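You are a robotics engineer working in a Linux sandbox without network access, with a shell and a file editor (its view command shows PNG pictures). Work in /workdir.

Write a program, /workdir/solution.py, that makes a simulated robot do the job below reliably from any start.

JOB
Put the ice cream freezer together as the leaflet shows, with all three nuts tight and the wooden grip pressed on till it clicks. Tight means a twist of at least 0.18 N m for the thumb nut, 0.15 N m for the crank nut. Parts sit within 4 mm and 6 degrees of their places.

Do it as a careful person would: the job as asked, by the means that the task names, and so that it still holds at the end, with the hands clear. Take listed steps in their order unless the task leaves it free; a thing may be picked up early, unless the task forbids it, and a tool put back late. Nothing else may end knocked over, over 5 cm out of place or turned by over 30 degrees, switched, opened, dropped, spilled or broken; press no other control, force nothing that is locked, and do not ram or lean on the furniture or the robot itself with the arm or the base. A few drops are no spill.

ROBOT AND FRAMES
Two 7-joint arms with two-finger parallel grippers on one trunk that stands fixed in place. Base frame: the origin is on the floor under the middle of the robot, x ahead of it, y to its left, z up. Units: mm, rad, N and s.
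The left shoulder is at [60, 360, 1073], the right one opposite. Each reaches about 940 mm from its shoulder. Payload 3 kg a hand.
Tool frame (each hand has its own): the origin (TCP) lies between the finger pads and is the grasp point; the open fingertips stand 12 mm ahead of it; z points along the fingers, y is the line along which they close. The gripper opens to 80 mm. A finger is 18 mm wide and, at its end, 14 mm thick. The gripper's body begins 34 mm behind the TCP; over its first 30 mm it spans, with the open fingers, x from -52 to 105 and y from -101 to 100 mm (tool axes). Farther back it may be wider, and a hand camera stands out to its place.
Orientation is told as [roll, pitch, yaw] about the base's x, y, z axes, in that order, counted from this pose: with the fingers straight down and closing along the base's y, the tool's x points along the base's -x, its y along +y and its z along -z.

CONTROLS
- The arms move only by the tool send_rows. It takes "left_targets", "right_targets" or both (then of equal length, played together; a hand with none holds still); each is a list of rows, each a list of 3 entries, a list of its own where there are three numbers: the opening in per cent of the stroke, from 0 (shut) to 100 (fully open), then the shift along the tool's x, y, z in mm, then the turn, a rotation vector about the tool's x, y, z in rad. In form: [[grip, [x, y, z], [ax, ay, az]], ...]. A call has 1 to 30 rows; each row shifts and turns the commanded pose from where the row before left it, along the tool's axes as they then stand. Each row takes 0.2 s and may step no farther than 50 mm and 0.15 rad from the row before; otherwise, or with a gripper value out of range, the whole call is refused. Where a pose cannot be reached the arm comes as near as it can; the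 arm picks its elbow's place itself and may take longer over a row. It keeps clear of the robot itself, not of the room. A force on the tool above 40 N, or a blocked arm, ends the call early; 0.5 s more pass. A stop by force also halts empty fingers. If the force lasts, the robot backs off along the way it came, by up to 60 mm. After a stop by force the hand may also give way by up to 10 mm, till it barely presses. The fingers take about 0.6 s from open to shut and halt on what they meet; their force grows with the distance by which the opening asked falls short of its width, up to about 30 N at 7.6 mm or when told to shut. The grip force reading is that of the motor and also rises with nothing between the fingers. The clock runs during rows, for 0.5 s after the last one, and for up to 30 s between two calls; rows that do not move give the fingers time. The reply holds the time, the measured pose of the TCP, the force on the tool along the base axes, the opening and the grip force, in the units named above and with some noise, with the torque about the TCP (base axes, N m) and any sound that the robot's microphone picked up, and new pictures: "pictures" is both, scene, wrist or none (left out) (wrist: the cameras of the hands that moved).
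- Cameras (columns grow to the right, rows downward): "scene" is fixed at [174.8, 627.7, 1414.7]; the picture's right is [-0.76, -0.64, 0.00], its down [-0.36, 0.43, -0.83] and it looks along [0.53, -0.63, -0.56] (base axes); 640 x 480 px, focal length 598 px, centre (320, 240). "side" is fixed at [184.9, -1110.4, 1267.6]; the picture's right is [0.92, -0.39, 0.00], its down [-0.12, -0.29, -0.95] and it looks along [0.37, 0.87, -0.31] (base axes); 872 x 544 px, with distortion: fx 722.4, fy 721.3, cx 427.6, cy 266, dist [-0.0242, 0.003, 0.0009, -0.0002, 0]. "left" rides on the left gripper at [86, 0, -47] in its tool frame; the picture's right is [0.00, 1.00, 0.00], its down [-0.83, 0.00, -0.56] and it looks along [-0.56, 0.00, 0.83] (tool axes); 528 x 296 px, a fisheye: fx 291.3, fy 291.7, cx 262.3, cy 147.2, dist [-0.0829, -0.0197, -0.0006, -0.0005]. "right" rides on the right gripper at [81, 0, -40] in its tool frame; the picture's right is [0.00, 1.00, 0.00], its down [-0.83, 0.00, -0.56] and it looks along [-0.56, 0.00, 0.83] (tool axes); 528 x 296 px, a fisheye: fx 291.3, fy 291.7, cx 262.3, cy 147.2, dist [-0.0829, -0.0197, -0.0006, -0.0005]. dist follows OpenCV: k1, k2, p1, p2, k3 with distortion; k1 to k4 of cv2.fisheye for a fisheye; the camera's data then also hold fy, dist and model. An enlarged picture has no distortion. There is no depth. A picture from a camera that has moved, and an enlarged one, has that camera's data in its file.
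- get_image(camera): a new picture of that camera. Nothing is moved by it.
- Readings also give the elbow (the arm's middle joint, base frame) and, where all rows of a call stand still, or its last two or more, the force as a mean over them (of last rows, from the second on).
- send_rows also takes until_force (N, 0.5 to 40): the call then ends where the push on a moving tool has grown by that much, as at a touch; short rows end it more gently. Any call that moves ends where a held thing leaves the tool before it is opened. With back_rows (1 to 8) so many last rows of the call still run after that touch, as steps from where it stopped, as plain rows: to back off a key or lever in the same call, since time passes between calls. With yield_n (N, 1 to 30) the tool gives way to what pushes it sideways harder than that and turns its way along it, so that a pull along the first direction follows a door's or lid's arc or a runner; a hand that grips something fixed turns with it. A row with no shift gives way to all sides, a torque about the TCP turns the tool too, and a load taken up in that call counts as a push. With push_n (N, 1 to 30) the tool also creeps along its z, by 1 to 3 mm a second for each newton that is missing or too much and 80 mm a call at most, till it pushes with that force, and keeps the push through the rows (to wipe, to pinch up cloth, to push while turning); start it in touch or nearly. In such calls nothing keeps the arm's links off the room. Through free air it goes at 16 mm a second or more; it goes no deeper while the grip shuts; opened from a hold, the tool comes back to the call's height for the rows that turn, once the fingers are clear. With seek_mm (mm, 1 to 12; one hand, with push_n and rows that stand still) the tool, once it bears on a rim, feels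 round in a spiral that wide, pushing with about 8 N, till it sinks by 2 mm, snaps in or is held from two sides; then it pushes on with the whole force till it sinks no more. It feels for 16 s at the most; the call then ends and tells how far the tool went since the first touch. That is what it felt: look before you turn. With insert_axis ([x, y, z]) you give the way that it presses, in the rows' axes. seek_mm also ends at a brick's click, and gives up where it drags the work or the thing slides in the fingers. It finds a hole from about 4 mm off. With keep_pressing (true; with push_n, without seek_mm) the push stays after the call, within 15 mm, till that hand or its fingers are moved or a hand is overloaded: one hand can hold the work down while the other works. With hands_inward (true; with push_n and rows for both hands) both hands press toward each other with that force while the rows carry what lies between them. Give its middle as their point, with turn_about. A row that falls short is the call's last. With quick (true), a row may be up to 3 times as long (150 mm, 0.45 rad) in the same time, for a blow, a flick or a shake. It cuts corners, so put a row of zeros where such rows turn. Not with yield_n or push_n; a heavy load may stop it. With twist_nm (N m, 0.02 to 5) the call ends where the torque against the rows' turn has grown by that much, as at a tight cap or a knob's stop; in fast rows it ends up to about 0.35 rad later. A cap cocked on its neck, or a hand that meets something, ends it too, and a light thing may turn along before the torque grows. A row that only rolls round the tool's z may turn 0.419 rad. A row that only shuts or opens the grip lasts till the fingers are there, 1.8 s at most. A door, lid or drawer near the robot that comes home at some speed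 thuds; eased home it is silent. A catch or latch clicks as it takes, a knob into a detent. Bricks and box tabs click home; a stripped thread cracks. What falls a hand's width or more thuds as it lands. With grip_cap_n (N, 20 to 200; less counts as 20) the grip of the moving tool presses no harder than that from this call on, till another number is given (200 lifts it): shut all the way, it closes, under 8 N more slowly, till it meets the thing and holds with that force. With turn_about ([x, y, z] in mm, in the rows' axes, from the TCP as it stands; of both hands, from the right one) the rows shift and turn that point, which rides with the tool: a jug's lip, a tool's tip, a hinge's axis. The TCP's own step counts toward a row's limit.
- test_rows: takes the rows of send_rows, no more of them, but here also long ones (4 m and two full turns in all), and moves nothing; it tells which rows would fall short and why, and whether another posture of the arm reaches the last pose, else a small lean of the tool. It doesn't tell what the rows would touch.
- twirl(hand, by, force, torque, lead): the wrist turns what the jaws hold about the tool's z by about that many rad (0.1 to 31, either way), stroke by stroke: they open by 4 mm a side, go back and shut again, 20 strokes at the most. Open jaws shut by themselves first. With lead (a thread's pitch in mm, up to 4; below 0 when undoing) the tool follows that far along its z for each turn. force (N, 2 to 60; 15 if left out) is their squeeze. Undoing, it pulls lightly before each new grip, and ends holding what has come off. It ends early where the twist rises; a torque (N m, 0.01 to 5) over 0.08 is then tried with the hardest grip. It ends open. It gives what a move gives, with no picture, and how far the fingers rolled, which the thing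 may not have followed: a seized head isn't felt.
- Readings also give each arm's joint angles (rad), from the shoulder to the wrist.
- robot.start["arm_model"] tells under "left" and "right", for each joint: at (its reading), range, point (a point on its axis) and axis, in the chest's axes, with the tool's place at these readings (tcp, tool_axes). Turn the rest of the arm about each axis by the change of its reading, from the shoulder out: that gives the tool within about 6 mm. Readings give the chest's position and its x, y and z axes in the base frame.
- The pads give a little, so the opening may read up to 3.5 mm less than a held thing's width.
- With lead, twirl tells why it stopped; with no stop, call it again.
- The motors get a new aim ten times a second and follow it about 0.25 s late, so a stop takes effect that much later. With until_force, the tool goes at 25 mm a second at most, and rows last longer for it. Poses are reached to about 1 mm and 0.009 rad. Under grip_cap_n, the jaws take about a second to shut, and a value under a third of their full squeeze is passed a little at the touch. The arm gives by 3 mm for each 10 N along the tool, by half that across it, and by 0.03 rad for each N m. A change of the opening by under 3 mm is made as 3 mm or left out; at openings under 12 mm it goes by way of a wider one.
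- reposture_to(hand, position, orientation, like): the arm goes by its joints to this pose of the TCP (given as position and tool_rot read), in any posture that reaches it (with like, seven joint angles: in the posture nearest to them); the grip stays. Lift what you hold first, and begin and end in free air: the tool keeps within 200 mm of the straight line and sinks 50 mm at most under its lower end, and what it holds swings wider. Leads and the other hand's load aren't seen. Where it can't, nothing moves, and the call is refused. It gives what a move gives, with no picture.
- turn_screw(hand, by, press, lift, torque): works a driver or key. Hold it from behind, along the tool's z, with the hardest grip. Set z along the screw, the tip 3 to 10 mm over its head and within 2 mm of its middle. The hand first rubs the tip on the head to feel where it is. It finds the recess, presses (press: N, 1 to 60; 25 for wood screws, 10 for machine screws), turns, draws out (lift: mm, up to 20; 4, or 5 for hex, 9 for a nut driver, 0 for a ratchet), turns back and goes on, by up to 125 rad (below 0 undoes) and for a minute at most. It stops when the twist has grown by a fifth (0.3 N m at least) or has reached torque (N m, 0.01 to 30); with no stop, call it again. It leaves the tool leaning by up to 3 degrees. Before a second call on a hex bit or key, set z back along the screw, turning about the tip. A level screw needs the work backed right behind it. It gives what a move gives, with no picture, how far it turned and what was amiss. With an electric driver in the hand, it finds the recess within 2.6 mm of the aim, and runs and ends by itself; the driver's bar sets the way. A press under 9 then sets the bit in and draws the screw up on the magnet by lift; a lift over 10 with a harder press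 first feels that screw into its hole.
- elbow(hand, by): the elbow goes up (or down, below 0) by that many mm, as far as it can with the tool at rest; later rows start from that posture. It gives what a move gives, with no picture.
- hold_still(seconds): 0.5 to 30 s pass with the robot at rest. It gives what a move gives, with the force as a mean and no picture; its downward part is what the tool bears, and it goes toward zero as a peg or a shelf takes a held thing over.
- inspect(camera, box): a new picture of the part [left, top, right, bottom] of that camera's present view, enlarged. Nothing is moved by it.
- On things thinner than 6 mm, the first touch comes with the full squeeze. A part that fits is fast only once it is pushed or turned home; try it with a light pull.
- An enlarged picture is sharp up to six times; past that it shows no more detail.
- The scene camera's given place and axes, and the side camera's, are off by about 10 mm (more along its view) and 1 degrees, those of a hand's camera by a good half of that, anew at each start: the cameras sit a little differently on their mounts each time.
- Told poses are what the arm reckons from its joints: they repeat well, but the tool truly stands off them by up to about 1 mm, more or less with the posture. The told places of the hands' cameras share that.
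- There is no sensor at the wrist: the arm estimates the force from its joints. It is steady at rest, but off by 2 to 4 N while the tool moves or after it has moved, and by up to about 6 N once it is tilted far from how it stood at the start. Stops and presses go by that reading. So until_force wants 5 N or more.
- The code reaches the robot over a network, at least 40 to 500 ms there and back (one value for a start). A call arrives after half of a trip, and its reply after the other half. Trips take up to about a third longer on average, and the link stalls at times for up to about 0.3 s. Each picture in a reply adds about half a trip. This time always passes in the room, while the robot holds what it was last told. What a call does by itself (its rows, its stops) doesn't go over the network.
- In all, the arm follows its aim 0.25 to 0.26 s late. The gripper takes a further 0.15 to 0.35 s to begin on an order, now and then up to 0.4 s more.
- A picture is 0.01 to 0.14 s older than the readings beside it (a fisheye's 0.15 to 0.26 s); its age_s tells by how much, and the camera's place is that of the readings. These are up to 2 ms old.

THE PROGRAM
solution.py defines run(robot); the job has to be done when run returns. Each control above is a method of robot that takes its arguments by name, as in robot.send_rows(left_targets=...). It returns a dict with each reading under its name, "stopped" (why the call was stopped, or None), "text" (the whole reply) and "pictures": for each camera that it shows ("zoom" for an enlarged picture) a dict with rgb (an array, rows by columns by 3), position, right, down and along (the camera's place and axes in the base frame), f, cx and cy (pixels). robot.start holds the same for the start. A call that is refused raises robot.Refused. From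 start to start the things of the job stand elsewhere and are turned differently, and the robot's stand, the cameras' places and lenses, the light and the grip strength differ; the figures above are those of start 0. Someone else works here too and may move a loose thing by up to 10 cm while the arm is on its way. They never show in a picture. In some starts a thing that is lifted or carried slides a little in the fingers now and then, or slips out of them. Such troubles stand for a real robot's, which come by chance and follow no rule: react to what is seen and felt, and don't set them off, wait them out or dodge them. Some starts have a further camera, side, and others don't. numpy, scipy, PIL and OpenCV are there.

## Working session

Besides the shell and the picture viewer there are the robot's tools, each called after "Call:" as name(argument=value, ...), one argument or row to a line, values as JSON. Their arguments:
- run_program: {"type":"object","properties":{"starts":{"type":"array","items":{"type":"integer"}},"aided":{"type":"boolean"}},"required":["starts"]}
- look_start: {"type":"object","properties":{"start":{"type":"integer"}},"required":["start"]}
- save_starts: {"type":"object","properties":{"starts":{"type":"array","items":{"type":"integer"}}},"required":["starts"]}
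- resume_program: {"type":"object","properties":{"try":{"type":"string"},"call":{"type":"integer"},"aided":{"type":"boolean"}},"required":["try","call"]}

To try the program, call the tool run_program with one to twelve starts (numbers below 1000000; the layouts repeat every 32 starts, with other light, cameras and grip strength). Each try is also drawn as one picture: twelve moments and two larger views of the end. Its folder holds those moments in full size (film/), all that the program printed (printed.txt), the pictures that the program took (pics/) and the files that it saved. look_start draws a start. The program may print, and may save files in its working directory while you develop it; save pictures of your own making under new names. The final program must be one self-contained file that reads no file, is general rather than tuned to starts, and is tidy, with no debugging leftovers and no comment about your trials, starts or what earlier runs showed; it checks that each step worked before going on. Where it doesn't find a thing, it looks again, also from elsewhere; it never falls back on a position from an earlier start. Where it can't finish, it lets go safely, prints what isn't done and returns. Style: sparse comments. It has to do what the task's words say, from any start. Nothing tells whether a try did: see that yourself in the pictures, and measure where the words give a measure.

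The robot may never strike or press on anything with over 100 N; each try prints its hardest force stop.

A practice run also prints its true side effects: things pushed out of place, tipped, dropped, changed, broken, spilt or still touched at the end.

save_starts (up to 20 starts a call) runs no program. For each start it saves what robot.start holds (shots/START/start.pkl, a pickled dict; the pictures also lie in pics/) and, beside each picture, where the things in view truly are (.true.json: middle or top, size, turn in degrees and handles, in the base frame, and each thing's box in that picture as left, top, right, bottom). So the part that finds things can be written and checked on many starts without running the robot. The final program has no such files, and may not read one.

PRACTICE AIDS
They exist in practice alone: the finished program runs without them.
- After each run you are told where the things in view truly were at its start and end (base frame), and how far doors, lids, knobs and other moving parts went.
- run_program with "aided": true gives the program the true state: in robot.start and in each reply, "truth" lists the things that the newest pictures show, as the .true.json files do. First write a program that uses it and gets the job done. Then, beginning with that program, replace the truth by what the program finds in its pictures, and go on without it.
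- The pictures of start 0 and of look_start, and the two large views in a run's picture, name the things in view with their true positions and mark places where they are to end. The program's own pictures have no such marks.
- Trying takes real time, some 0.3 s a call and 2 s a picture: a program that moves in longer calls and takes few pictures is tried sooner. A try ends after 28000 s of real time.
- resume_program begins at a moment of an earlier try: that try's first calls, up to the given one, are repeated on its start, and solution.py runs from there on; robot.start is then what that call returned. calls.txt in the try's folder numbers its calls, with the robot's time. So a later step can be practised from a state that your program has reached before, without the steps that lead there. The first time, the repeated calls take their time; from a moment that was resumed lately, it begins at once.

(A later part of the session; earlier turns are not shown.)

Call:
run_program(
  starts=[0,2,4,5,6,7,8,9,10,11,12,13],
  aided=true,
)

```text
start 0: the program ran to its end; ended at 1168 s after 596 calls; force stops 1, the hardest at 40 N; side effects: none; picture: runs/025_start0/film.png
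truly, at the start (base frame, mm): freezer tub middle [783.0, 31.0, 820.0], turned -91.0 degrees; cream can middle [790.0, 232.0, 799.0], turned -93.0 degrees; dasher middle [628.0, 168.0, 831.0], turned -90.0 degrees; can lid middle [793.0, 349.0, 754.0], turned -67.0 degrees; bridge middle [799.0, -265.0, 761.0], turned -90.0 degrees; crank arm middle [748.0, -231.0, 759.0], turned -89.0 degrees; thumb nut middle [616.0, -165.0, 748.0], turned 25.0 degrees; thumb nut middle [580.0, -217.0, 748.0], turned -18.0 degrees; crank nut middle [610.0, -341.0, 748.0], turned 4.0 degrees; wooden grip middle [682.0, -305.0, 762.0], turned -26.0 degrees
truly, at the end (base frame, mm): freezer tub middle [690.0, -22.0, 820.0], turned -73.0 degrees; cream can middle [689.0, -22.0, 819.0], turned -102.0 degrees; dasher middle [691.0, -21.0, 854.0], turned -40.0 degrees; can lid middle [690.0, -22.0, 884.0], turned -60.0 degrees; bridge middle [691.0, -22.0, 896.0], turned -73.0 degrees; crank arm middle [748.0, -231.0, 759.0], turned -89.0 degrees; thumb nut middle [660.0, 76.0, 890.0], turned -46.0 degrees; thumb nut middle [720.0, -119.0, 890.0], turned -48.0 degrees; crank nut middle [610.0, -341.0, 748.0], turned 4.0 degrees; wooden grip middle [682.0, -305.0, 762.0], turned -26.0 degrees
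While tightening the thumb nut: stopped in row 14 (left hand): the force on the tool passed its limit at 40 N (the readings are from after the stop); the commanded pose is now the measured one.
While tightening the thumb nut: the thumb nut does not get tight.
While tightening the thumb nut: stopped in row 14 (left hand): the held thing left the tool; the commanded pose is now the measured one.
While tightening the thumb nut: something is in the way of the right fingers.
Not done: tightening the thumb nut, mounting the crank arm, mounting the crank nut, tightening the crank nut, mounting the wooden grip, pressing the wooden grip on, setting the crank as shown

start 2: the program ran to its end; ended at 1490 s after 779 calls; force stops 0; side effects: none; picture: runs/025_start2/film.png
truly, at the start (base frame, mm): freezer tub middle [768.0, 4.0, 820.0], turned -84.0 degrees; cream can middle [807.0, 243.0, 799.0], turned -95.0 degrees; dasher middle [641.0, 251.0, 831.0], turned -97.0 degrees; can lid middle [727.0, 412.0, 754.0], turned -69.0 degrees; bridge middle [850.0, -297.0, 761.0], turned -108.0 degrees; crank arm middle [690.0, -200.0, 759.0], turned -76.0 degrees; thumb nut middle [619.0, -65.0, 748.0], turned -11.0 degrees; thumb nut middle [616.0, -121.0, 748.0], turned -29.0 degrees; crank nut middle [629.0, -194.0, 748.0], turned 3.0 degrees; wooden grip middle [615.0, -296.0, 762.0], turned 6.0 degrees
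truly, at the end (base frame, mm): freezer tub middle [671.0, 50.0, 820.0], turned -69.0 degrees; cream can middle [671.0, 50.0, 819.0], turned -98.0 degrees; dasher middle [672.0, 50.0, 855.0], turned -135.0 degrees; can lid middle [672.0, 50.0, 884.0], turned -94.0 degrees; bridge middle [671.0, 49.0, 896.0], turned -69.0 degrees; crank arm middle [647.0, 18.0, 937.0], turned -129.0 degrees; thumb nut middle [635.0, 145.0, 890.0], turned -53.0 degrees; thumb nut middle [707.0, -46.0, 890.0], turned -22.0 degrees; crank nut middle [671.0, 49.0, 939.0], turned -174.0 degrees; wooden grip middle [621.0, -14.0, 951.0], turned 42.0 degrees
While drawing the tub within reach: the thumb nut slipped out of the fingers.
While tightening the thumb nut: the thumb nut does not get tight.

start 4: the program ran to its end; ended at 1572 s after 722 calls; force stops 0; side effects: none; picture: runs/025_start4/film.png
truly, at the start (base frame, mm): freezer tub middle [744.0, 31.0, 820.0], turned -85.0 degrees; cream can middle [886.0, 270.0, 799.0], turned -84.0 degrees; dasher middle [683.0, 218.0, 831.0], turned -78.0 degrees; can lid middle [720.0, 369.0, 754.0], turned -99.0 degrees; bridge middle [857.0, -296.0, 761.0], turned -116.0 degrees; crank arm middle [698.0, -224.0, 759.0], turned -106.0 degrees; thumb nut middle [674.0, -126.0, 748.0], turned -11.0 degrees; thumb nut middle [616.0, -171.0, 748.0], turned -21.0 degrees; crank nut middle [614.0, -324.0, 748.0], turned 29.0 degrees; wooden grip middle [737.0, -317.0, 762.0], turned 14.0 degrees
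truly, at the end (base frame, mm): freezer tub middle [662.0, 42.0, 820.0], turned -72.0 degrees; cream can middle [663.0, 41.0, 819.0], turned -103.0 degrees; dasher middle [663.0, 41.0, 854.0], turned -126.0 degrees; can lid middle [663.0, 42.0, 884.0], turned -112.0 degrees; bridge middle [662.0, 42.0, 896.0], turned -72.0 degrees; crank arm middle [698.0, -224.0, 759.0], turned -106.0 degrees; thumb nut middle [666.0, -177.0, 748.0], turned -12.0 degrees; thumb nut middle [693.0, -56.0, 890.0], turned -10.0 degrees; crank nut middle [614.0, -324.0, 748.0], turned 29.0 degrees; wooden grip middle [737.0, -317.0, 762.0], turned 14.0 degrees
While drawing the tub within reach: the thumb nut is not where it was expected.
While tightening the thumb nut: the thumb nut does not get tight.
While tightening the thumb nut: the thumb nut does not get tight.
While tightening the thumb nut: the thumb nut does not get tight.
While tightening the thumb nut: the thumb nut does not get tight.
Not done: tightening the thumb nut, mounting the thumb nut, tightening the thumb nut, mounting the crank arm, mounting the crank nut, tightening the crank nut, mounting the wooden grip, pressing the wooden grip on, setting the crank as shown

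start 5: the program ran to its end; ended at 565 s after 333 calls; force stops 0; side effects: none; picture: runs/025_start5/film.png
truly, at the start (base frame, mm): freezer tub middle [781.0, 19.0, 820.0], turned -101.0 degrees; cream can middle [857.0, 270.0, 799.0], turned -102.0 degrees; dasher middle [614.0, 174.0, 831.0], turned -98.0 degrees; can lid middle [842.0, 410.0, 754.0], turned -98.0 degrees; bridge middle [849.0, -250.0, 761.0], turned -97.0 degrees; crank arm middle [715.0, -189.0, 759.0], turned -106.0 degrees; thumb nut middle [605.0, -177.0, 748.0], turned -31.0 degrees; thumb nut middle [676.0, -302.0, 748.0], turned 30.0 degrees; crank nut middle [574.0, -271.0, 748.0], turned -15.0 degrees; wooden grip middle [630.0, -356.0, 762.0], turned -14.0 degrees
truly, at the end (base frame, mm): freezer tub middle [781.0, 19.0, 820.0], turned -101.0 degrees; cream can middle [857.0, 270.0, 799.0], turned -102.0 degrees; dasher middle [614.0, 174.0, 831.0], turned -98.0 degrees; can lid middle [842.0, 410.0, 754.0], turned -98.0 degrees; bridge middle [849.0, -250.0, 761.0], turned -97.0 degrees; crank arm middle [715.0, -189.0, 759.0], turned -106.0 degrees; thumb nut middle [616.0, -213.0, 748.0], turned 59.0 degrees; thumb nut middle [676.0, -302.0, 748.0], turned 30.0 degrees; crank nut middle [574.0, -271.0, 748.0], turned -15.0 degrees; wooden grip middle [630.0, -356.0, 762.0], turned -14.0 degrees
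While drawing the tub within reach: the thumb nut slipped out of the fingers.
While drawing the tub within reach: the thumb nut slipped out of the fingers.
While drawing the tub within reach: the thumb nut slipped out of the fingers.
While drawing the tub within reach: the thumb nut is not where it was expected.
Not done: drawing the tub within reach, mounting the can, mounting the dasher, mounting the lid, mounting the bridge, mounting the thumb nut, tightening the thumb nut, mounting the thumb nut, tightening the thumb nut, mounting the crank arm, mounting the crank nut, tightening the crank nut, mounting the wooden grip, pressing the wooden grip on, setting the crank as shown

start 6: the program ran to its end; ended at 1300 s after 697 calls; force stops 0; side effects: none; picture: runs/025_start6/film.png
truly, at the start (base frame, mm): freezer tub middle [803.0, 5.0, 820.0], turned -83.0 degrees; cream can middle [802.0, 240.0, 799.0], turned -98.0 degrees; dasher middle [648.0, 167.0, 831.0], turned -91.0 degrees; can lid middle [721.0, 396.0, 754.0], turned -67.0 degrees; bridge middle [839.0, -300.0, 761.0], turned -90.0 degrees; crank arm middle [686.0, -244.0, 759.0], turned -75.0 degrees; thumb nut middle [587.0, -72.0, 748.0], turned 14.0 degrees; thumb nut middle [602.0, -201.0, 748.0], turned 26.0 degrees; crank nut middle [623.0, -332.0, 748.0], turned 27.0 degrees; wooden grip middle [763.0, -390.0, 762.0], turned 12.0 degrees
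truly, at the end (base frame, mm): freezer tub middle [680.0, -20.0, 820.0], turned -86.0 degrees; cream can middle [682.0, -20.0, 819.0], turned -148.0 degrees; dasher middle [682.0, -20.0, 854.0], turned -154.0 degrees; can lid middle [681.0, -20.0, 884.0], turned -60.0 degrees; bridge middle [681.0, -20.0, 896.0], turned -85.0 degrees; crank arm middle [648.0, -41.0, 937.0], turned -148.0 degrees; thumb nut middle [673.0, 82.0, 890.0], turned -68.0 degrees; thumb nut middle [688.0, -121.0, 890.0], turned -34.0 degrees; crank nut middle [682.0, -20.0, 938.0], turned -80.0 degrees; wooden grip middle [614.0, -62.0, 952.0], turned 45.0 degrees
While mounting the can: the can slipped out of the fingers.
While mounting the bridge: the bridge is not where it was expected.

start 7: the program ran to its end; ended at 1541 s after 687 calls; force stops 0; side effects: none; picture: runs/025_start7/film.png
truly, at the start (base frame, mm): freezer tub middle [787.0, -1.0, 820.0], turned -88.0 degrees; cream can middle [825.0, 201.0, 799.0], turned -92.0 degrees; dasher middle [678.0, 262.0, 831.0], turned -88.0 degrees; can lid middle [790.0, 360.0, 754.0], turned -105.0 degrees; bridge middle [846.0, -260.0, 761.0], turned -97.0 degrees; crank arm middle [724.0, -248.0, 759.0], turned -106.0 degrees; thumb nut middle [718.0, -160.0, 748.0], turned -13.0 degrees; thumb nut middle [616.0, -181.0, 748.0], turned -27.0 degrees; crank nut middle [652.0, -314.0, 748.0], turned -8.0 degrees; wooden grip middle [657.0, -364.0, 762.0], turned 6.0 degrees
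truly, at the end (base frame, mm): freezer tub middle [660.0, 17.0, 820.0], turned -84.0 degrees; cream can middle [661.0, 17.0, 819.0], turned -102.0 degrees; dasher middle [661.0, 17.0, 854.0], turned -151.0 degrees; can lid middle [661.0, 17.0, 884.0], turned -139.0 degrees; bridge middle [660.0, 16.0, 896.0], turned -84.0 degrees; crank arm middle [629.0, -7.0, 937.0], turned -145.0 degrees; thumb nut middle [670.0, -85.0, 890.0], turned 31.0 degrees; thumb nut middle [649.0, 118.0, 890.0], turned 83.0 degrees; crank nut middle [661.0, 16.0, 938.0], turned -111.0 degrees; wooden grip middle [596.0, -31.0, 952.0], turned 62.0 degrees
While mounting the lid: the lid is not where it was expected.
While mounting the crank arm: the crank arm slipped out of the fingers.
While mounting the crank nut: the crank nut slipped out of the fingers.

start 8: the program ran to its end; ended at 1500 s after 890 calls; force stops 0; side effects: none; picture: runs/025_start8/film.png
truly, at the start (base frame, mm): freezer tub middle [787.0, 17.0, 820.0], turned -102.0 degrees; cream can middle [851.0, 235.0, 799.0], turned -101.0 degrees; dasher middle [618.0, 235.0, 831.0], turned -79.0 degrees; can lid middle [818.0, 403.0, 754.0], turned -70.0 degrees; bridge middle [944.0, -265.0, 761.0], turned -53.0 degrees; crank arm middle [694.0, -192.0, 759.0], turned -116.0 degrees; thumb nut middle [581.0, -85.0, 748.0], turned -5.0 degrees; thumb nut middle [577.0, -206.0, 748.0], turned 34.0 degrees; crank nut middle [701.0, -290.0, 748.0], turned -1.0 degrees; wooden grip middle [635.0, -283.0, 762.0], turned -23.0 degrees
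truly, at the end (base frame, mm): freezer tub middle [689.0, 8.0, 820.0], turned -85.0 degrees; cream can middle [690.0, 8.0, 819.0], turned -98.0 degrees; dasher middle [690.0, 8.0, 854.0], turned -57.0 degrees; can lid middle [690.0, 8.0, 884.0], turned -58.0 degrees; bridge middle [944.0, -265.0, 761.0], turned -53.0 degrees; crank arm middle [699.0, -213.0, 759.0], turned -173.0 degrees; thumb nut middle [581.0, -85.0, 748.0], turned -5.0 degrees; thumb nut middle [577.0, -206.0, 748.0], turned 34.0 degrees; crank nut middle [712.0, -284.0, 748.0], turned 4.0 degrees; wooden grip middle [635.0, -283.0, 762.0], turned -23.0 degrees
While drawing the tub within reach: the crank arm slipped out of the fingers.
While mounting the bridge: there is no way to mount the bridge.
While mounting the bridge: there is no way to mount the bridge.
While mounting the bridge: there is no way to mount the bridge.
While mounting the bridge: there is no way to mount the bridge.
Not done: mounting the bridge, mounting the thumb nut, tightening the thumb nut, mounting the thumb nut, tightening the thumb nut, mounting the crank arm, mounting the crank nut, tightening the crank nut, mounting the wooden grip, pressing the wooden grip on, setting the crank as shown

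start 9: the program ran to its end; ended at 1301 s after 678 calls; force stops 0; side effects: none; picture: runs/025_start9/film.png
truly, at the start (base frame, mm): freezer tub middle [779.0, 18.0, 820.0], turned -95.0 degrees; cream can middle [879.0, 221.0, 799.0], turned -108.0 degrees; dasher middle [671.0, 233.0, 831.0], turned -93.0 degrees; can lid middle [824.0, 398.0, 754.0], turned -66.0 degrees; bridge middle [811.0, -283.0, 761.0], turned -79.0 degrees; crank arm middle [735.0, -201.0, 759.0], turned -95.0 degrees; thumb nut middle [635.0, -65.0, 748.0], turned -2.0 degrees; thumb nut middle [660.0, -151.0, 748.0], turned -11.0 degrees; crank nut middle [606.0, -217.0, 748.0], turned 23.0 degrees; wooden grip middle [690.0, -312.0, 762.0], turned -2.0 degrees
truly, at the end (base frame, mm): freezer tub middle [660.0, 38.0, 820.0], turned -80.0 degrees; cream can middle [660.0, 38.0, 819.0], turned -142.0 degrees; dasher middle [661.0, 39.0, 854.0], turned -145.0 degrees; can lid middle [661.0, 38.0, 884.0], turned -103.0 degrees; bridge middle [660.0, 38.0, 896.0], turned -80.0 degrees; crank arm middle [631.0, 13.0, 937.0], turned -139.0 degrees; thumb nut middle [642.0, 138.0, 890.0], turned -23.0 degrees; thumb nut middle [678.0, -63.0, 890.0], turned -32.0 degrees; crank nut middle [661.0, 38.0, 938.0], turned 176.0 degrees; wooden grip middle [600.0, -14.0, 952.0], turned 39.0 degrees

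start 10: the program ran to its end; ended at 948 s after 513 calls; force stops 0; side effects: none; picture: runs/025_start10/film.png
truly, at the start (base frame, mm): freezer tub middle [762.0, 16.0, 820.0], turned -78.0 degrees; cream can middle [856.0, 269.0, 799.0], turned -93.0 degrees; dasher middle [713.0, 217.0, 831.0], turned -81.0 degrees; can lid middle [663.0, 339.0, 754.0], turned -79.0 degrees; bridge middle [870.0, -277.0, 761.0], turned -89.0 degrees; crank arm middle [778.0, -224.0, 759.0], turned -73.0 degrees; thumb nut middle [718.0, -210.0, 748.0], turned 13.0 degrees; thumb nut middle [638.0, -244.0, 748.0], turned -36.0 degrees; crank nut middle [673.0, -319.0, 748.0], turned 5.0 degrees; wooden grip middle [610.0, -353.0, 762.0], turned 28.0 degrees
truly, at the end (base frame, mm): freezer tub middle [683.0, 2.0, 820.0], turned -85.0 degrees; cream can middle [683.0, 1.0, 819.0], turned -68.0 degrees; dasher middle [683.0, 1.0, 854.0], turned -55.0 degrees; can lid middle [683.0, 0.0, 884.0], turned -84.0 degrees; bridge middle [684.0, 1.0, 896.0], turned -85.0 degrees; crank arm middle [778.0, -224.0, 759.0], turned -73.0 degrees; thumb nut middle [674.0, 103.0, 890.0], turned 59.0 degrees; thumb nut middle [693.0, -100.0, 890.0], turned -29.0 degrees; crank nut middle [673.0, -319.0, 748.0], turned 5.0 degrees; wooden grip middle [610.0, -353.0, 762.0], turned 28.0 degrees
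While tightening the thumb nut: stopped in row 6 (left hand): the held thing left the tool; the commanded pose is now the measured one.
While tightening the thumb nut: the thumb nut is not where it was expected.
While tightening the thumb nut: the thumb nut is not where it was expected.
While tightening the thumb nut: the thumb nut is not where it was expected.
Not done: tightening the thumb nut, mounting the crank arm, mounting the crank nut, tightening the crank nut, mounting the wooden grip, pressing the wooden grip on, setting the crank as shown

start 11: the program ran to its end; ended at 488 s after 137 calls; force stops 0; side effects: ic dasher on the floor; picture: runs/025_start11/film.png
truly, at the start (base frame, mm): freezer tub middle [825.0, 23.0, 820.0], turned -72.0 degrees; cream can middle [860.0, 269.0, 799.0], turned -82.0 degrees; dasher middle [642.0, 105.0, 831.0], turned -112.0 degrees; can lid middle [673.0, 346.0, 754.0], turned -98.0 degrees; bridge middle [843.0, -250.0, 761.0], turned -86.0 degrees; crank arm middle [712.0, -219.0, 759.0], turned -84.0 degrees; thumb nut middle [578.0, -165.0, 748.0], turned -29.0 degrees; thumb nut middle [653.0, -224.0, 748.0], turned 8.0 degrees; crank nut middle [622.0, -286.0, 748.0], turned -35.0 degrees; wooden grip middle [776.0, -380.0, 762.0], turned -32.0 degrees
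truly, at the end (base frame, mm): freezer tub middle [825.0, 23.0, 820.0], turned -72.0 degrees; cream can middle [860.0, 269.0, 799.0], turned -82.0 degrees; dasher middle [139.0, -262.0, 27.0], turned 162.0 degrees; can lid middle [673.0, 346.0, 754.0], turned -98.0 degrees; bridge middle [843.0, -250.0, 761.0], turned -86.0 degrees; crank arm middle [712.0, -219.0, 759.0], turned -84.0 degrees; thumb nut middle [578.0, -165.0, 748.0], turned -29.0 degrees; thumb nut middle [653.0, -224.0, 748.0], turned 8.0 degrees; crank nut middle [622.0, -286.0, 748.0], turned -35.0 degrees; wooden grip middle [776.0, -380.0, 762.0], turned -32.0 degrees
While drawing the tub within reach: the dasher slipped out of the fingers.
While drawing the tub within reach: the left hand falls short of its aim.
While drawing the tub within reach: the left hand falls short of its aim.
While drawing the tub within reach: the left hand falls short of its aim.
Not done: drawing the tub within reach, mounting the can, mounting the dasher, mounting the lid, mounting the bridge, mounting the thumb nut, tightening the thumb nut, mounting the thumb nut, tightening the thumb nut, mounting the crank arm, mounting the crank nut, tightening the crank nut, mounting the wooden grip, pressing the wooden grip on, setting the crank as shown

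start 12: the program ran to its end; ended at 1208 s after 658 calls; force stops 0; side effects: none; picture: runs/025_start12/film.png
truly, at the start (base frame, mm): freezer tub middle [824.0, 10.0, 820.0], turned -101.0 degrees; cream can middle [829.0, 202.0, 799.0], turned -98.0 degrees; dasher middle [637.0, 181.0, 831.0], turned -88.0 degrees; can lid middle [834.0, 336.0, 754.0], turned -99.0 degrees; bridge middle [826.0, -255.0, 761.0], turned -85.0 degrees; crank arm middle [755.0, -200.0, 759.0], turned -76.0 degrees; thumb nut middle [617.0, -101.0, 748.0], turned 20.0 degrees; thumb nut middle [639.0, -229.0, 748.0], turned -13.0 degrees; crank nut middle [591.0, -267.0, 748.0], turned 0.0 degrees; wooden grip middle [735.0, -312.0, 762.0], turned 7.0 degrees
truly, at the end (base frame, mm): freezer tub middle [691.0, 2.0, 820.0], turned -86.0 degrees; cream can middle [692.0, 2.0, 819.0], turned -91.0 degrees; dasher middle [692.0, 2.0, 854.0], turned -64.0 degrees; can lid middle [693.0, 2.0, 884.0], turned -94.0 degrees; bridge middle [691.0, 2.0, 896.0], turned -86.0 degrees; crank arm middle [659.0, -19.0, 937.0], turned -148.0 degrees; thumb nut middle [684.0, 104.0, 890.0], turned -11.0 degrees; thumb nut middle [698.0, -99.0, 890.0], turned 26.0 degrees; crank nut middle [692.0, 2.0, 938.0], turned -174.0 degrees; wooden grip middle [624.0, -41.0, 952.0], turned 39.0 degrees

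start 13: the program ran to its end; ended at 519 s after 272 calls; force stops 0; side effects: none; picture: runs/025_start13/film.png
truly, at the start (base frame, mm): freezer tub middle [771.0, 14.0, 820.0], turned -97.0 degrees; cream can middle [782.0, 227.0, 799.0], turned -85.0 degrees; dasher middle [626.0, 199.0, 831.0], turned -83.0 degrees; can lid middle [818.0, 351.0, 754.0], turned -96.0 degrees; bridge middle [870.0, -286.0, 761.0], turned -73.0 degrees; crank arm middle [728.0, -197.0, 759.0], turned -78.0 degrees; thumb nut middle [598.0, -79.0, 748.0], turned -4.0 degrees; thumb nut middle [617.0, -247.0, 748.0], turned -24.0 degrees; crank nut middle [697.0, -285.0, 748.0], turned -12.0 degrees; wooden grip middle [780.0, -363.0, 762.0], turned 26.0 degrees
truly, at the end (base frame, mm): freezer tub middle [771.0, 14.0, 820.0], turned -97.0 degrees; cream can middle [782.0, 227.0, 799.0], turned -85.0 degrees; dasher middle [626.0, 199.0, 831.0], turned -83.0 degrees; can lid middle [818.0, 351.0, 754.0], turned -96.0 degrees; bridge middle [870.0, -286.0, 761.0], turned -73.0 degrees; crank arm middle [742.0, -111.0, 759.0], turned -67.0 degrees; thumb nut middle [634.0, -148.0, 753.0], turned -119.0 degrees; thumb nut middle [617.0, -247.0, 748.0], turned -24.0 degrees; crank nut middle [697.0, -285.0, 748.0], turned -12.0 degrees; wooden grip middle [780.0, -363.0, 762.0], turned 26.0 degrees
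While drawing the tub within reach: the crank arm slipped out of the fingers.
While drawing the tub within reach: the thumb nut slipped out of the fingers.
While drawing the tub within reach: the thumb nut slipped out of the fingers.
While drawing the tub within reach: the thumb nut is not where it was expected.
Not done: drawing the tub within reach, mounting the can, mounting the dasher, mounting the lid, mounting the bridge, mounting the thumb nut, tightening the thumb nut, mounting the thumb nut, tightening the thumb nut, mounting the crank arm, mounting the crank nut, tightening the crank nut, mounting the wooden grip, pressing the wooden grip on, setting the crank as shown
```

```bash
cd /workdir; for s in 2 5 6 7 8 11 13; do echo "--- $s"; awk '/ take /{t=$0} / held /{h=$0} /STOP|HEARD/{x=x" | "$0} /slipped/{print t; print h; print x; print $0; x=""; n=1; next} n&&/search/{print; n=0}' runs/025_start$s/log.txt | cut -c1-150 | sed 's/; the commanded.*//; s/While.*: the//'; done
```

```text
--- 2
139 c57 take right thumb nut [619.8 -66.3 740.0 y0.0 l0.0] tool [619.8 -66.3 757.0 y30.0 l17.2]
165 c75    STOP stopped in row 5 (right hand): the held thing left the tool
 | 165 c75    STOP stopped in row 5 (right hand): the held thing left the tool
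165 c75 !!!  thumb nut slipped out of the fingers.
177 c83 search thumb nut [619.5 -78.7 740.0 y0.0 l0.0] 0.95
--- 5
137 c58 take right thumb nut [602.9 -200.5 740.0 y0.0 l0.0] tool [602.9 -200.5 757.0 y45.0 l0.0]
159 c74    STOP stopped in row 4 (right hand): the held thing left the tool
 | 159 c74    STOP stopped in row 4 (right hand): the held thing left the tool
159 c74 !!!  thumb nut slipped out of the fingers.
171 c82 search thumb nut LOST 1.0
242 c124 take right thumb nut [615.1 -211.5 740.0 y0.1 l0.0] tool [615.1 -211.5 757.0 y45.1 l0.0]
263 c139    STOP stopped in row 4 (right hand): the held thing left the tool
 | 263 c139    STOP stopped in row 4 (right hand): the held thing left the tool
263 c139 !!!  thumb nut slipped out of the fingers.
275 c147 search thumb nut LOST 1.0
317 c170 take right thumb nut [615.9 -210.5 740.0 y-0.1 l0.0] tool [615.9 -210.5 757.0 y44.9 l0.0]
340 c187    STOP stopped in row 3 (right hand): the held thing left the tool
 | 340 c187    STOP stopped in row 3 (right hand): the held thing left the tool
340 c187 !!!  thumb nut slipped out of the fingers.
351 c195 search thumb nut LOST 1.0
--- 6
204 c98 take left can [803.7 236.8 740.0 y-0.0 l0.0] tool [769.0 216.9 853.0 y-60.0 l0.0]
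226 c110    STOP stopped in row 7 (left hand): the held thing left the tool
 | 226 c110    HEARD thud | 226 c110    STOP stopped in row 7 (left hand): the held thing left the tool
226 c110 !!!  can slipped out of the fingers.
236 c117 search can [699.4 184.0 740.0 y-0.0 l0.0] 1.0
--- 7
979 c424 take right crank arm [733.6 -211.1 739.9 y-105.9 l0.0] tool [726.5 -236.1 754.4 y74.1 l0.0]
1008 c439    STOP stopped in row 9 (right hand): the held thing left the tool
 | 1008 c439    HEARD thud | 1008 c439    STOP stopped in row 9 (right hand): the held thing left the tool
1008 c439 !!!  crank arm slipped out of the fingers.
1021 c446 search crank arm [736.5 -189.1 740.0 y-79.0 l0.0] 1.0
1092 c483 take right crank nut [650.4 -314.4 740.0 y0.0 l0.0] tool [650.4 -314.4 757.0 y-75.0 l0.0]
1123 c499    STOP stopped in row 17 (right hand): the held thing left the tool
 | 1123 c499    HEARD thud | 1123 c499    STOP stopped in row 17 (right hand): the held thing left the tool
1123 c499 !!!  crank nut slipped out of the fingers.
1135 c506 search crank nut [645.9 -247.5 740.0 y-0.0 l0.0] 0.98
--- 8
265 c137 take right crank arm [738.3 -208.6 740.0 y-174.6 l0.0] tool [712.4 -211.1 754.5 y5.4 l0.0]
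289 c154    STOP stopped in row 12 (right hand): the held thing left the tool
 | 289 c154    STOP stopped in row 12 (right hand): the held thing left the tool
289 c154 !!!  crank arm slipped out of the fingers.
301 c162 search crank arm LOST 1.0
--- 11
110 c37 take left dasher [640.8 104.9 740.0 y-22.4 l0.1] tool [640.9 104.8 892.0 y-67.4 l0.1]
137 c51    STOP stopped in row 7 (left hand): the held thing left the tool
 | 137 c51    HEARD thud | 137 c51    STOP stopped in row 7 (left hand): the held thing left the tool
137 c51 !!!  dasher slipped out of the fingers.
149 c58 search dasher LOST 0.83
--- 13
102 c38 take right crank arm [720.0 -159.3 740.0 y-78.4 l0.0] tool [725.3 -184.8 754.5 y-78.4 l0.0]
128 c55    STOP stopped in row 7 (right hand): the held thing left the tool
 | 128 c55    STOP stopped in row 7 (right hand): the held thing left the tool
128 c55 !!!  crank arm slipped out of the fingers.
140 c63 search crank arm LOST 1.0
407 c211 take left thumb nut [578.9 -151.3 740.0 y-0.2 l0.0] tool [578.9 -151.3 757.0 y-90.2 l0.0]
433 c228    STOP stopped in row 4 (left hand): the held thing left the tool
 | 433 c228    STOP stopped in row 4 (left hand): the held thing left the tool
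433 c228 !!!  thumb nut slipped out of the fingers.
445 c235 search thumb nut [632.9 -143.5 740.0 y0.0 l0.0] 1.0
455 c239 take right thumb nut [629.2 -146.8 740.0 y0.0 l0.0] tool [629.2 -146.8 757.0 y60.0 l0.0]
476 c252    STOP stopped in row 4 (right hand): the held thing left the tool
 | 476 c252    STOP stopped in row 4 (right hand): the held thing left the tool
476 c252 !!!  thumb nut slipped out of the fingers.
488 c260 search thumb nut [637.2 -154.8 740.0 y0.0 l0.0] 1.0
```

```bash
cd /workdir; wc -l src/*.py; cat src/a_geometry.py src/b_shapes.py
```

```text
  201 src/a_geometry.py
   74 src/b_shapes.py
  239 src/c_vision.py
   80 src/d_parts.py
  206 src/e_hand.py
  230 src/f_bench.py
  316 src/g_job.py
 1346 total
"""Assembles the ice cream freezer, guided by edge models fitted to the hand cameras' pictures."""
from functools import cached_property, partial

import cv2
import numpy as np
from numpy import pi
from numpy.linalg import inv, norm
from scipy.spatial import cKDTree
from scipy.spatial.transform import Rotation

TABLE = 740.0
TABLE_X, TABLE_Y = (535, 1100), (-580, 600)
UP = np.array([0.0, 0.0, 1.0])
DOWNWARD = np.diag([-1.0, 1.0, -1.0])
ON_TABLE = (5, 5, 0.3, 0.001, 0.001, 0.05)


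# ---------------------------------------------------------------- geometry

def spin(v):
    return Rotation.from_rotvec(v).as_matrix()


def turn_of(R):
    return Rotation.from_matrix(R).as_rotvec()


def frame(R=np.eye(3), p=(0, 0, 0)):
    T = np.eye(4)
    T[:3, :3], T[:3, 3] = R, p
    return T


def upright(x=0.0, y=0.0, z=0.0, yaw=0.0):
    return frame(spin(UP * yaw), (x, y, z))


def shifted(T, v):
    return frame(T[:3, :3], T[:3, 3] + v)


def raised(T, height):
    return shifted(T, UP * max(0, height - T[2, 3]))


def tool_pose(p, yaw=0.0, tilt=0.0):
    """Fingers down, closing across the heading `yaw` and leaning toward it by `tilt`."""
    return frame(spin(UP * yaw) @ spin([0, -tilt, 0]) @ DOWNWARD, p)


def apply(T, P):
    return np.asarray(P, float) @ T[:3, :3].T + T[:3, 3]


def wrap(angle, period=2 * pi):
    return (angle + period / 2) % period - period / 2


def yaw_of(T):
    return np.arctan2(T[1, 0] - T[0, 1], T[0, 0] + T[1, 1])


def lean_of(T):
    return np.arccos(np.clip(T[2, 2], -1, 1))


def off_way(P, a, b):
    """How far the points lie from the way from a to b, seen from above."""
    P, way = P[..., :2] - a[:2], b[:2] - a[:2]
    return norm(P - (P @ way / (way @ way + 1e-9)).clip(0, 1)[..., None] * way, axis=-1)


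def grid(*ranges):
    return np.stack(np.meshgrid(*ranges, indexing='ij'), -1).reshape(-1, len(ranges))


def spread(limit, step):
    n = int(np.ceil(limit / step - 1e-6))
    return np.arange(-n, n + 1) * step


def segments(ends, pitch):
    """Points along straight edges, each with its direction."""
    rows = [np.zeros((0, 6))]
    for a, b in np.array(ends, float):
        n = max(2, round(norm(b - a) / pitch))
        t = (np.arange(n)[:, None] + 0.5) / n
        rows.append(np.c_[a + t * (b - a), np.tile((b - a) / norm(b - a), (n, 1))])
    return np.vstack(rows)


def loop(corners, pitch):
    return segments(list(zip(corners, np.roll(corners, -1, 0))), pitch)


def ring(x, z, r, n):
    a = np.arange(n) * 2 * pi / n
    return np.c_[x + r * np.cos(a), r * np.sin(a), np.full(n, z)]


def circle(x, z, r):
    P = ring(x, z, r, int(16 + 1.2 * r))
    return np.c_[P, np.cross(UP, P - [x, 0, z]) / r]


def cone_planes(x, z0, z1, r0, r1, n=20):
    a, c = (np.arange(n) + 0.5) * 2 * pi / n, np.cos(pi / n)
    k = c * (r1 - r0) / (z1 - z0)
    N = np.c_[np.cos(a), np.sin(a), np.full(n, -k)]
    sides = np.c_[N, N @ [x, 0, z0] + c * r0] / np.hypot(1, k)
    return np.vstack([sides, [[0, 0, 1, z1], [0, 0, -1, -z0]]])


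def crossing(planes, P, eye, pad):
    """Where the rays from the points to the eye enter and leave a convex body."""
    rate = (eye - P) @ planes[:, :3].T
    t = (planes[:, 3] + pad - P @ planes[:, :3].T) / np.where(abs(rate) < 1e-9, 1e-9, rate)
    return np.where(rate <= -1e-9, t, 0).max(1).clip(0), np.where(rate > -1e-9, t, 1).min(1)


class Solid:
    """A convex piece, maybe hollow, with its sharp edges and points all over its skin."""

    def __init__(self, planes, edges, skin, hollow=None, barrel=None):
        self.planes, self.edges, self.skin = planes, edges, skin
        self.hollow, self.barrel = hollow, barrel

    def hides(self, P, eye):
        enter, leave = crossing(self.planes, P, eye, -0.15)
        hidden = leave > enter
        if self.hollow is not None:
            a, b = crossing(self.hollow, P, eye, 0.4)
            hidden &= (a > enter) | (b < leave)
        return hidden

    def outline(self, eye):
        if self.barrel is None:
            return self.edges
        x, z0, z1, r0, r1 = self.barrel
        grazing = (r0 + (r1 - r0) / (z1 - z0) * (eye[2] - z0)) / (np.hypot(eye[0] - x, eye[1]) + 1e-6)
        if abs(grazing) > 0.95:
            return self.edges
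        sides = np.arctan2(eye[1], eye[0] - x) + np.arccos(grazing) * np.array([-1, 1])
        ends = [[(x + r * np.cos(a), r * np.sin(a), z) for r, z in ((r0, z0), (r1, z1))] for a in sides]
        return np.vstack([self.edges, segments(ends, 1 + (z1 - z0) / 25)])


def cone_skin(x, z0, z1, r0, r1):
    t = np.linspace(0, 1, int(2 + (z1 - z0) / 8))
    return np.vstack([ring(x, z0 + k * (z1 - z0), r0 + k * (r1 - r0), int(6 + r1)) for k in t])


def cone(z0, z1, r0, r1=None, x=0.0, bore=0.0, rims='both'):
    r1 = r1 or r0
    edges = [np.zeros((0, 6))]
    edges += [circle(x, z0, r0)] if rims in ('both', 'foot') else []
    edges += [circle(x, z1, r1)] if rims in ('both', 'top') else []
    edges += [circle(x, z1, bore)] if bore and rims in ('both', 'top') else []
    hollow = cone_planes(x, z0 - 1, z1 + 1, bore, bore) if bore else None
    return Solid(cone_planes(x, z0, z1, r0, r1), np.vstack(edges), cone_skin(x, z0, z1, r0, r1),
                 hollow, (x, z0, z1, r0, r1))


def block(xs, ys, zs, sharp='xyz', pitch=3.0):
    (x0, x1), (y0, y1), (z0, z1) = sorted(xs), sorted(ys), sorted(zs)
    ends = {'x': [((x0, y, z), (x1, y, z)) for y in ys for z in zs],
            'y': [((x, y0, z), (x, y1, z)) for x in xs for z in zs],
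            'z': [((x, y, z0), (x, y, z1)) for x in xs for y in ys]}
    planes = np.c_[np.vstack([np.eye(3), -np.eye(3)]), [x1, y1, z1, -x0, -y0, -z0]]
    skin = segments(sum(ends.values(), []), 6)[:, :3]
    return Solid(planes, segments(sum((ends[k] for k in sharp), []), pitch), skin)


class Shape:
    def __init__(self, solids, marks=()):
        self.solids, self.marks = solids, list(marks)
        self.skin = np.vstack([np.zeros((0, 3))] + [s.skin for s in solids])

    def hides(self, P, eye):
        return np.any([np.zeros(len(P), bool)] + [s.hides(P, eye) for s in self.solids], axis=0)

    def outline(self, T, eye):
        """Edge points that are in sight from the eye, with their directions, in the shape's frame."""
        eye = apply(inv(T), eye)
        edges = np.vstack([s.outline(eye) for s in self.solids] + self.marks)
        return edges[~self.hides(edges[:, :3], eye)]


class Placement:
    """A pose to be estimated: a first guess, and how far it may be shifted and turned about a pivot."""

    def __init__(self, T, slack, pivot=None):
        self.guess, self.slack = T.copy(), np.array(slack, float)
        self.pivot = np.array(T[:3, 3] if pivot is None else pivot, float)
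        self.offset = np.zeros(6)

    @property
    def T(self):
        return frame(spin(self.offset[3:]), self.pivot + self.offset[:3]) @ shifted(self.guess, -self.pivot)


# ---------------------------------------------------------------- shapes, in mm from the middle of the foot

def both_ends(make):
    return [piece for sign in (1, -1) for piece in make(sign)]


def tub_shape():
    rims = [loop(ring(0, z, r, 16), 7) for z, r in ((134.8, 83.8), (134.8, 74.1), (0, 73.7))]
    hoops = [loop(ring(0, z, 74.4 + z * 0.075, 16), 12) for z in (18, 29.4, 99.6, 111.8)]
    wall = Solid(cone_planes(0, 0, 134.8, 73.7, 83.8, 16), np.vstack(rims + hoops), cone_skin(0, 0, 135, 75, 85),
                 cone_planes(0, 19.5, 136, 65.4, 74.2, 16))
    ears = both_ends(lambda s: [block((83 * s, 116.8 * s), (-13.8, 13.8), (127.5, 134.6)),
                                cone(134.6, 160, 2.9, x=102 * s, rims='none')])
    return Shape([wall, cone(20, 30.8, 45.8, bore=42.4, rims='top')] + ears)


def can_shape():
    return Shape([cone(0, 118, 41, bore=39)])


def dasher_shape():
    cross = both_ends(lambda s: [block((28 * s, 36 * s), (-2.45, 2.45), (0, 99.5), pitch=6),
                                 block((-2.45, 2.45), (28 * s, 36 * s), (0, 99.5), pitch=6)])
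    for z in (7, 53, 97):
        cross += [block((-29, 29), (-2, 2), (z - 2.5, z + 2.5), 'x', 6),
                  block((-2, 2), (-29, 29), (z - 2.5, z + 2.5), 'y', 6)]
    return Shape([cone(0, 155, 5.9, rims='top'), block((-4.1, 4.1), (-4.1, 4.1), (155, 165.5), pitch=1.5),
                  cone(165.5, 180.5, 2.95, rims='none'), cone(180.5, 182, 2.95, 1.9, rims='top')] + cross)


def lid_shape():
    return Shape([cone(0, 8, 45, bore=6.8, rims='foot'), cone(8, 11, 45, 44, bore=6.8, rims='top'),
                  cone(11, 28, 15, bore=6.8)])


def bridge_shape():
    side = [(94.5, 0), (55.3, 0), (55.3, 25.5), (9.5, 25.5)], [(94.5, 6.7), (63.5, 6.7), (63.5, 32.7), (9.5, 32.7)]
    lines = [[(x * s, y, z) for x, z in pair] for path in side for pair in zip(path, path[1:])
             for s in (1, -1) for y in (11.65, -11.65)]
    lines += [[(x * s, y, z) for y in (11.65, -11.65)] for path in side for x, z in path[1:3] for s in (1, -1)]
    width = (-11.65, 11.65)
    ends = both_ends(lambda s: [block((14 * s, 63.5 * s), width, (25.5, 32.7), ''),
                                block((55.3 * s, 63.5 * s), width, (0, 32), ''),
                                block((56 * s, 97 * s), width, (0, 6.7), ''), cone(0, 6.7, 14, x=102 * s, bore=3.2)])
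    return Shape([cone(25, 41.8, 15.05, bore=6.6)] + ends, [segments(lines, 3)])


def crank_shape():
    hole = loop([(4.05 * a, 4.05 * b, 11.9) for a, b in ((1, 1), (-1, 1), (-1, -1), (1, -1))], 1.3)
    return Shape([cone(0, 11.9, 14), block((9, 73), (-8.05, 8.05), (0, 10.9), 'x'), cone(0, 11.9, 12, x=80),
                  cone(11.9, 37, 3.95, x=80, rims='none'), cone(37, 37.9, 3.95, 2.9, x=80, rims='top')], [hole])


def nut_shape(collar, neck, radius, top):
    return Shape([cone(0, neck, collar, bore=3.25, rims='foot'), cone(neck, 15, radius, bore=3.25, rims='foot'),
                  cone(15, 16, radius, top, bore=3.25, rims='top')])


def grip_shape():
    return Shape([cone(0, 26, 11, 13.35, rims='foot'), cone(26, 36, 13.35, 13.55, rims='none'),
                  cone(36, 42, 13.55, 11, rims='top')])


def fingers_shape(opening):
    gap = opening / 2
    lines = np.array([[(9, 1.5, 9.4), (9, 12, 9.4)], [(9, 9.43, 8), (9, 9.49, -5)], [(9, 14.45, 7), (9, 14.55, -5)],
                      [(7, 8.65, -5.85), (-7, 8.67, -5.85)], [(-8.68, 1, -5.85), (-8.68, 8, -5.85)],
                      [(9, 17.17, -8), (9, 24.66, -19)]]) + [0, gap, 0]
    steps = (0.3, 14.5, -6, 10.5), (9, 19, -12, -6), (12, 24, -19, -12), (12, 26, -36, -19)
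    solids = both_ends(lambda s: [block((-9, 9), (s * (gap + a), s * (gap + b)), zs, '') for a, b, *zs in steps])
    cover = Shape(solids + [block((-19, 19), (-100, 100), (-90, -35), '')])
    return cover, Shape([], [segments(lines * [1, s, 1], 0.8) for s in (1, -1)])
```

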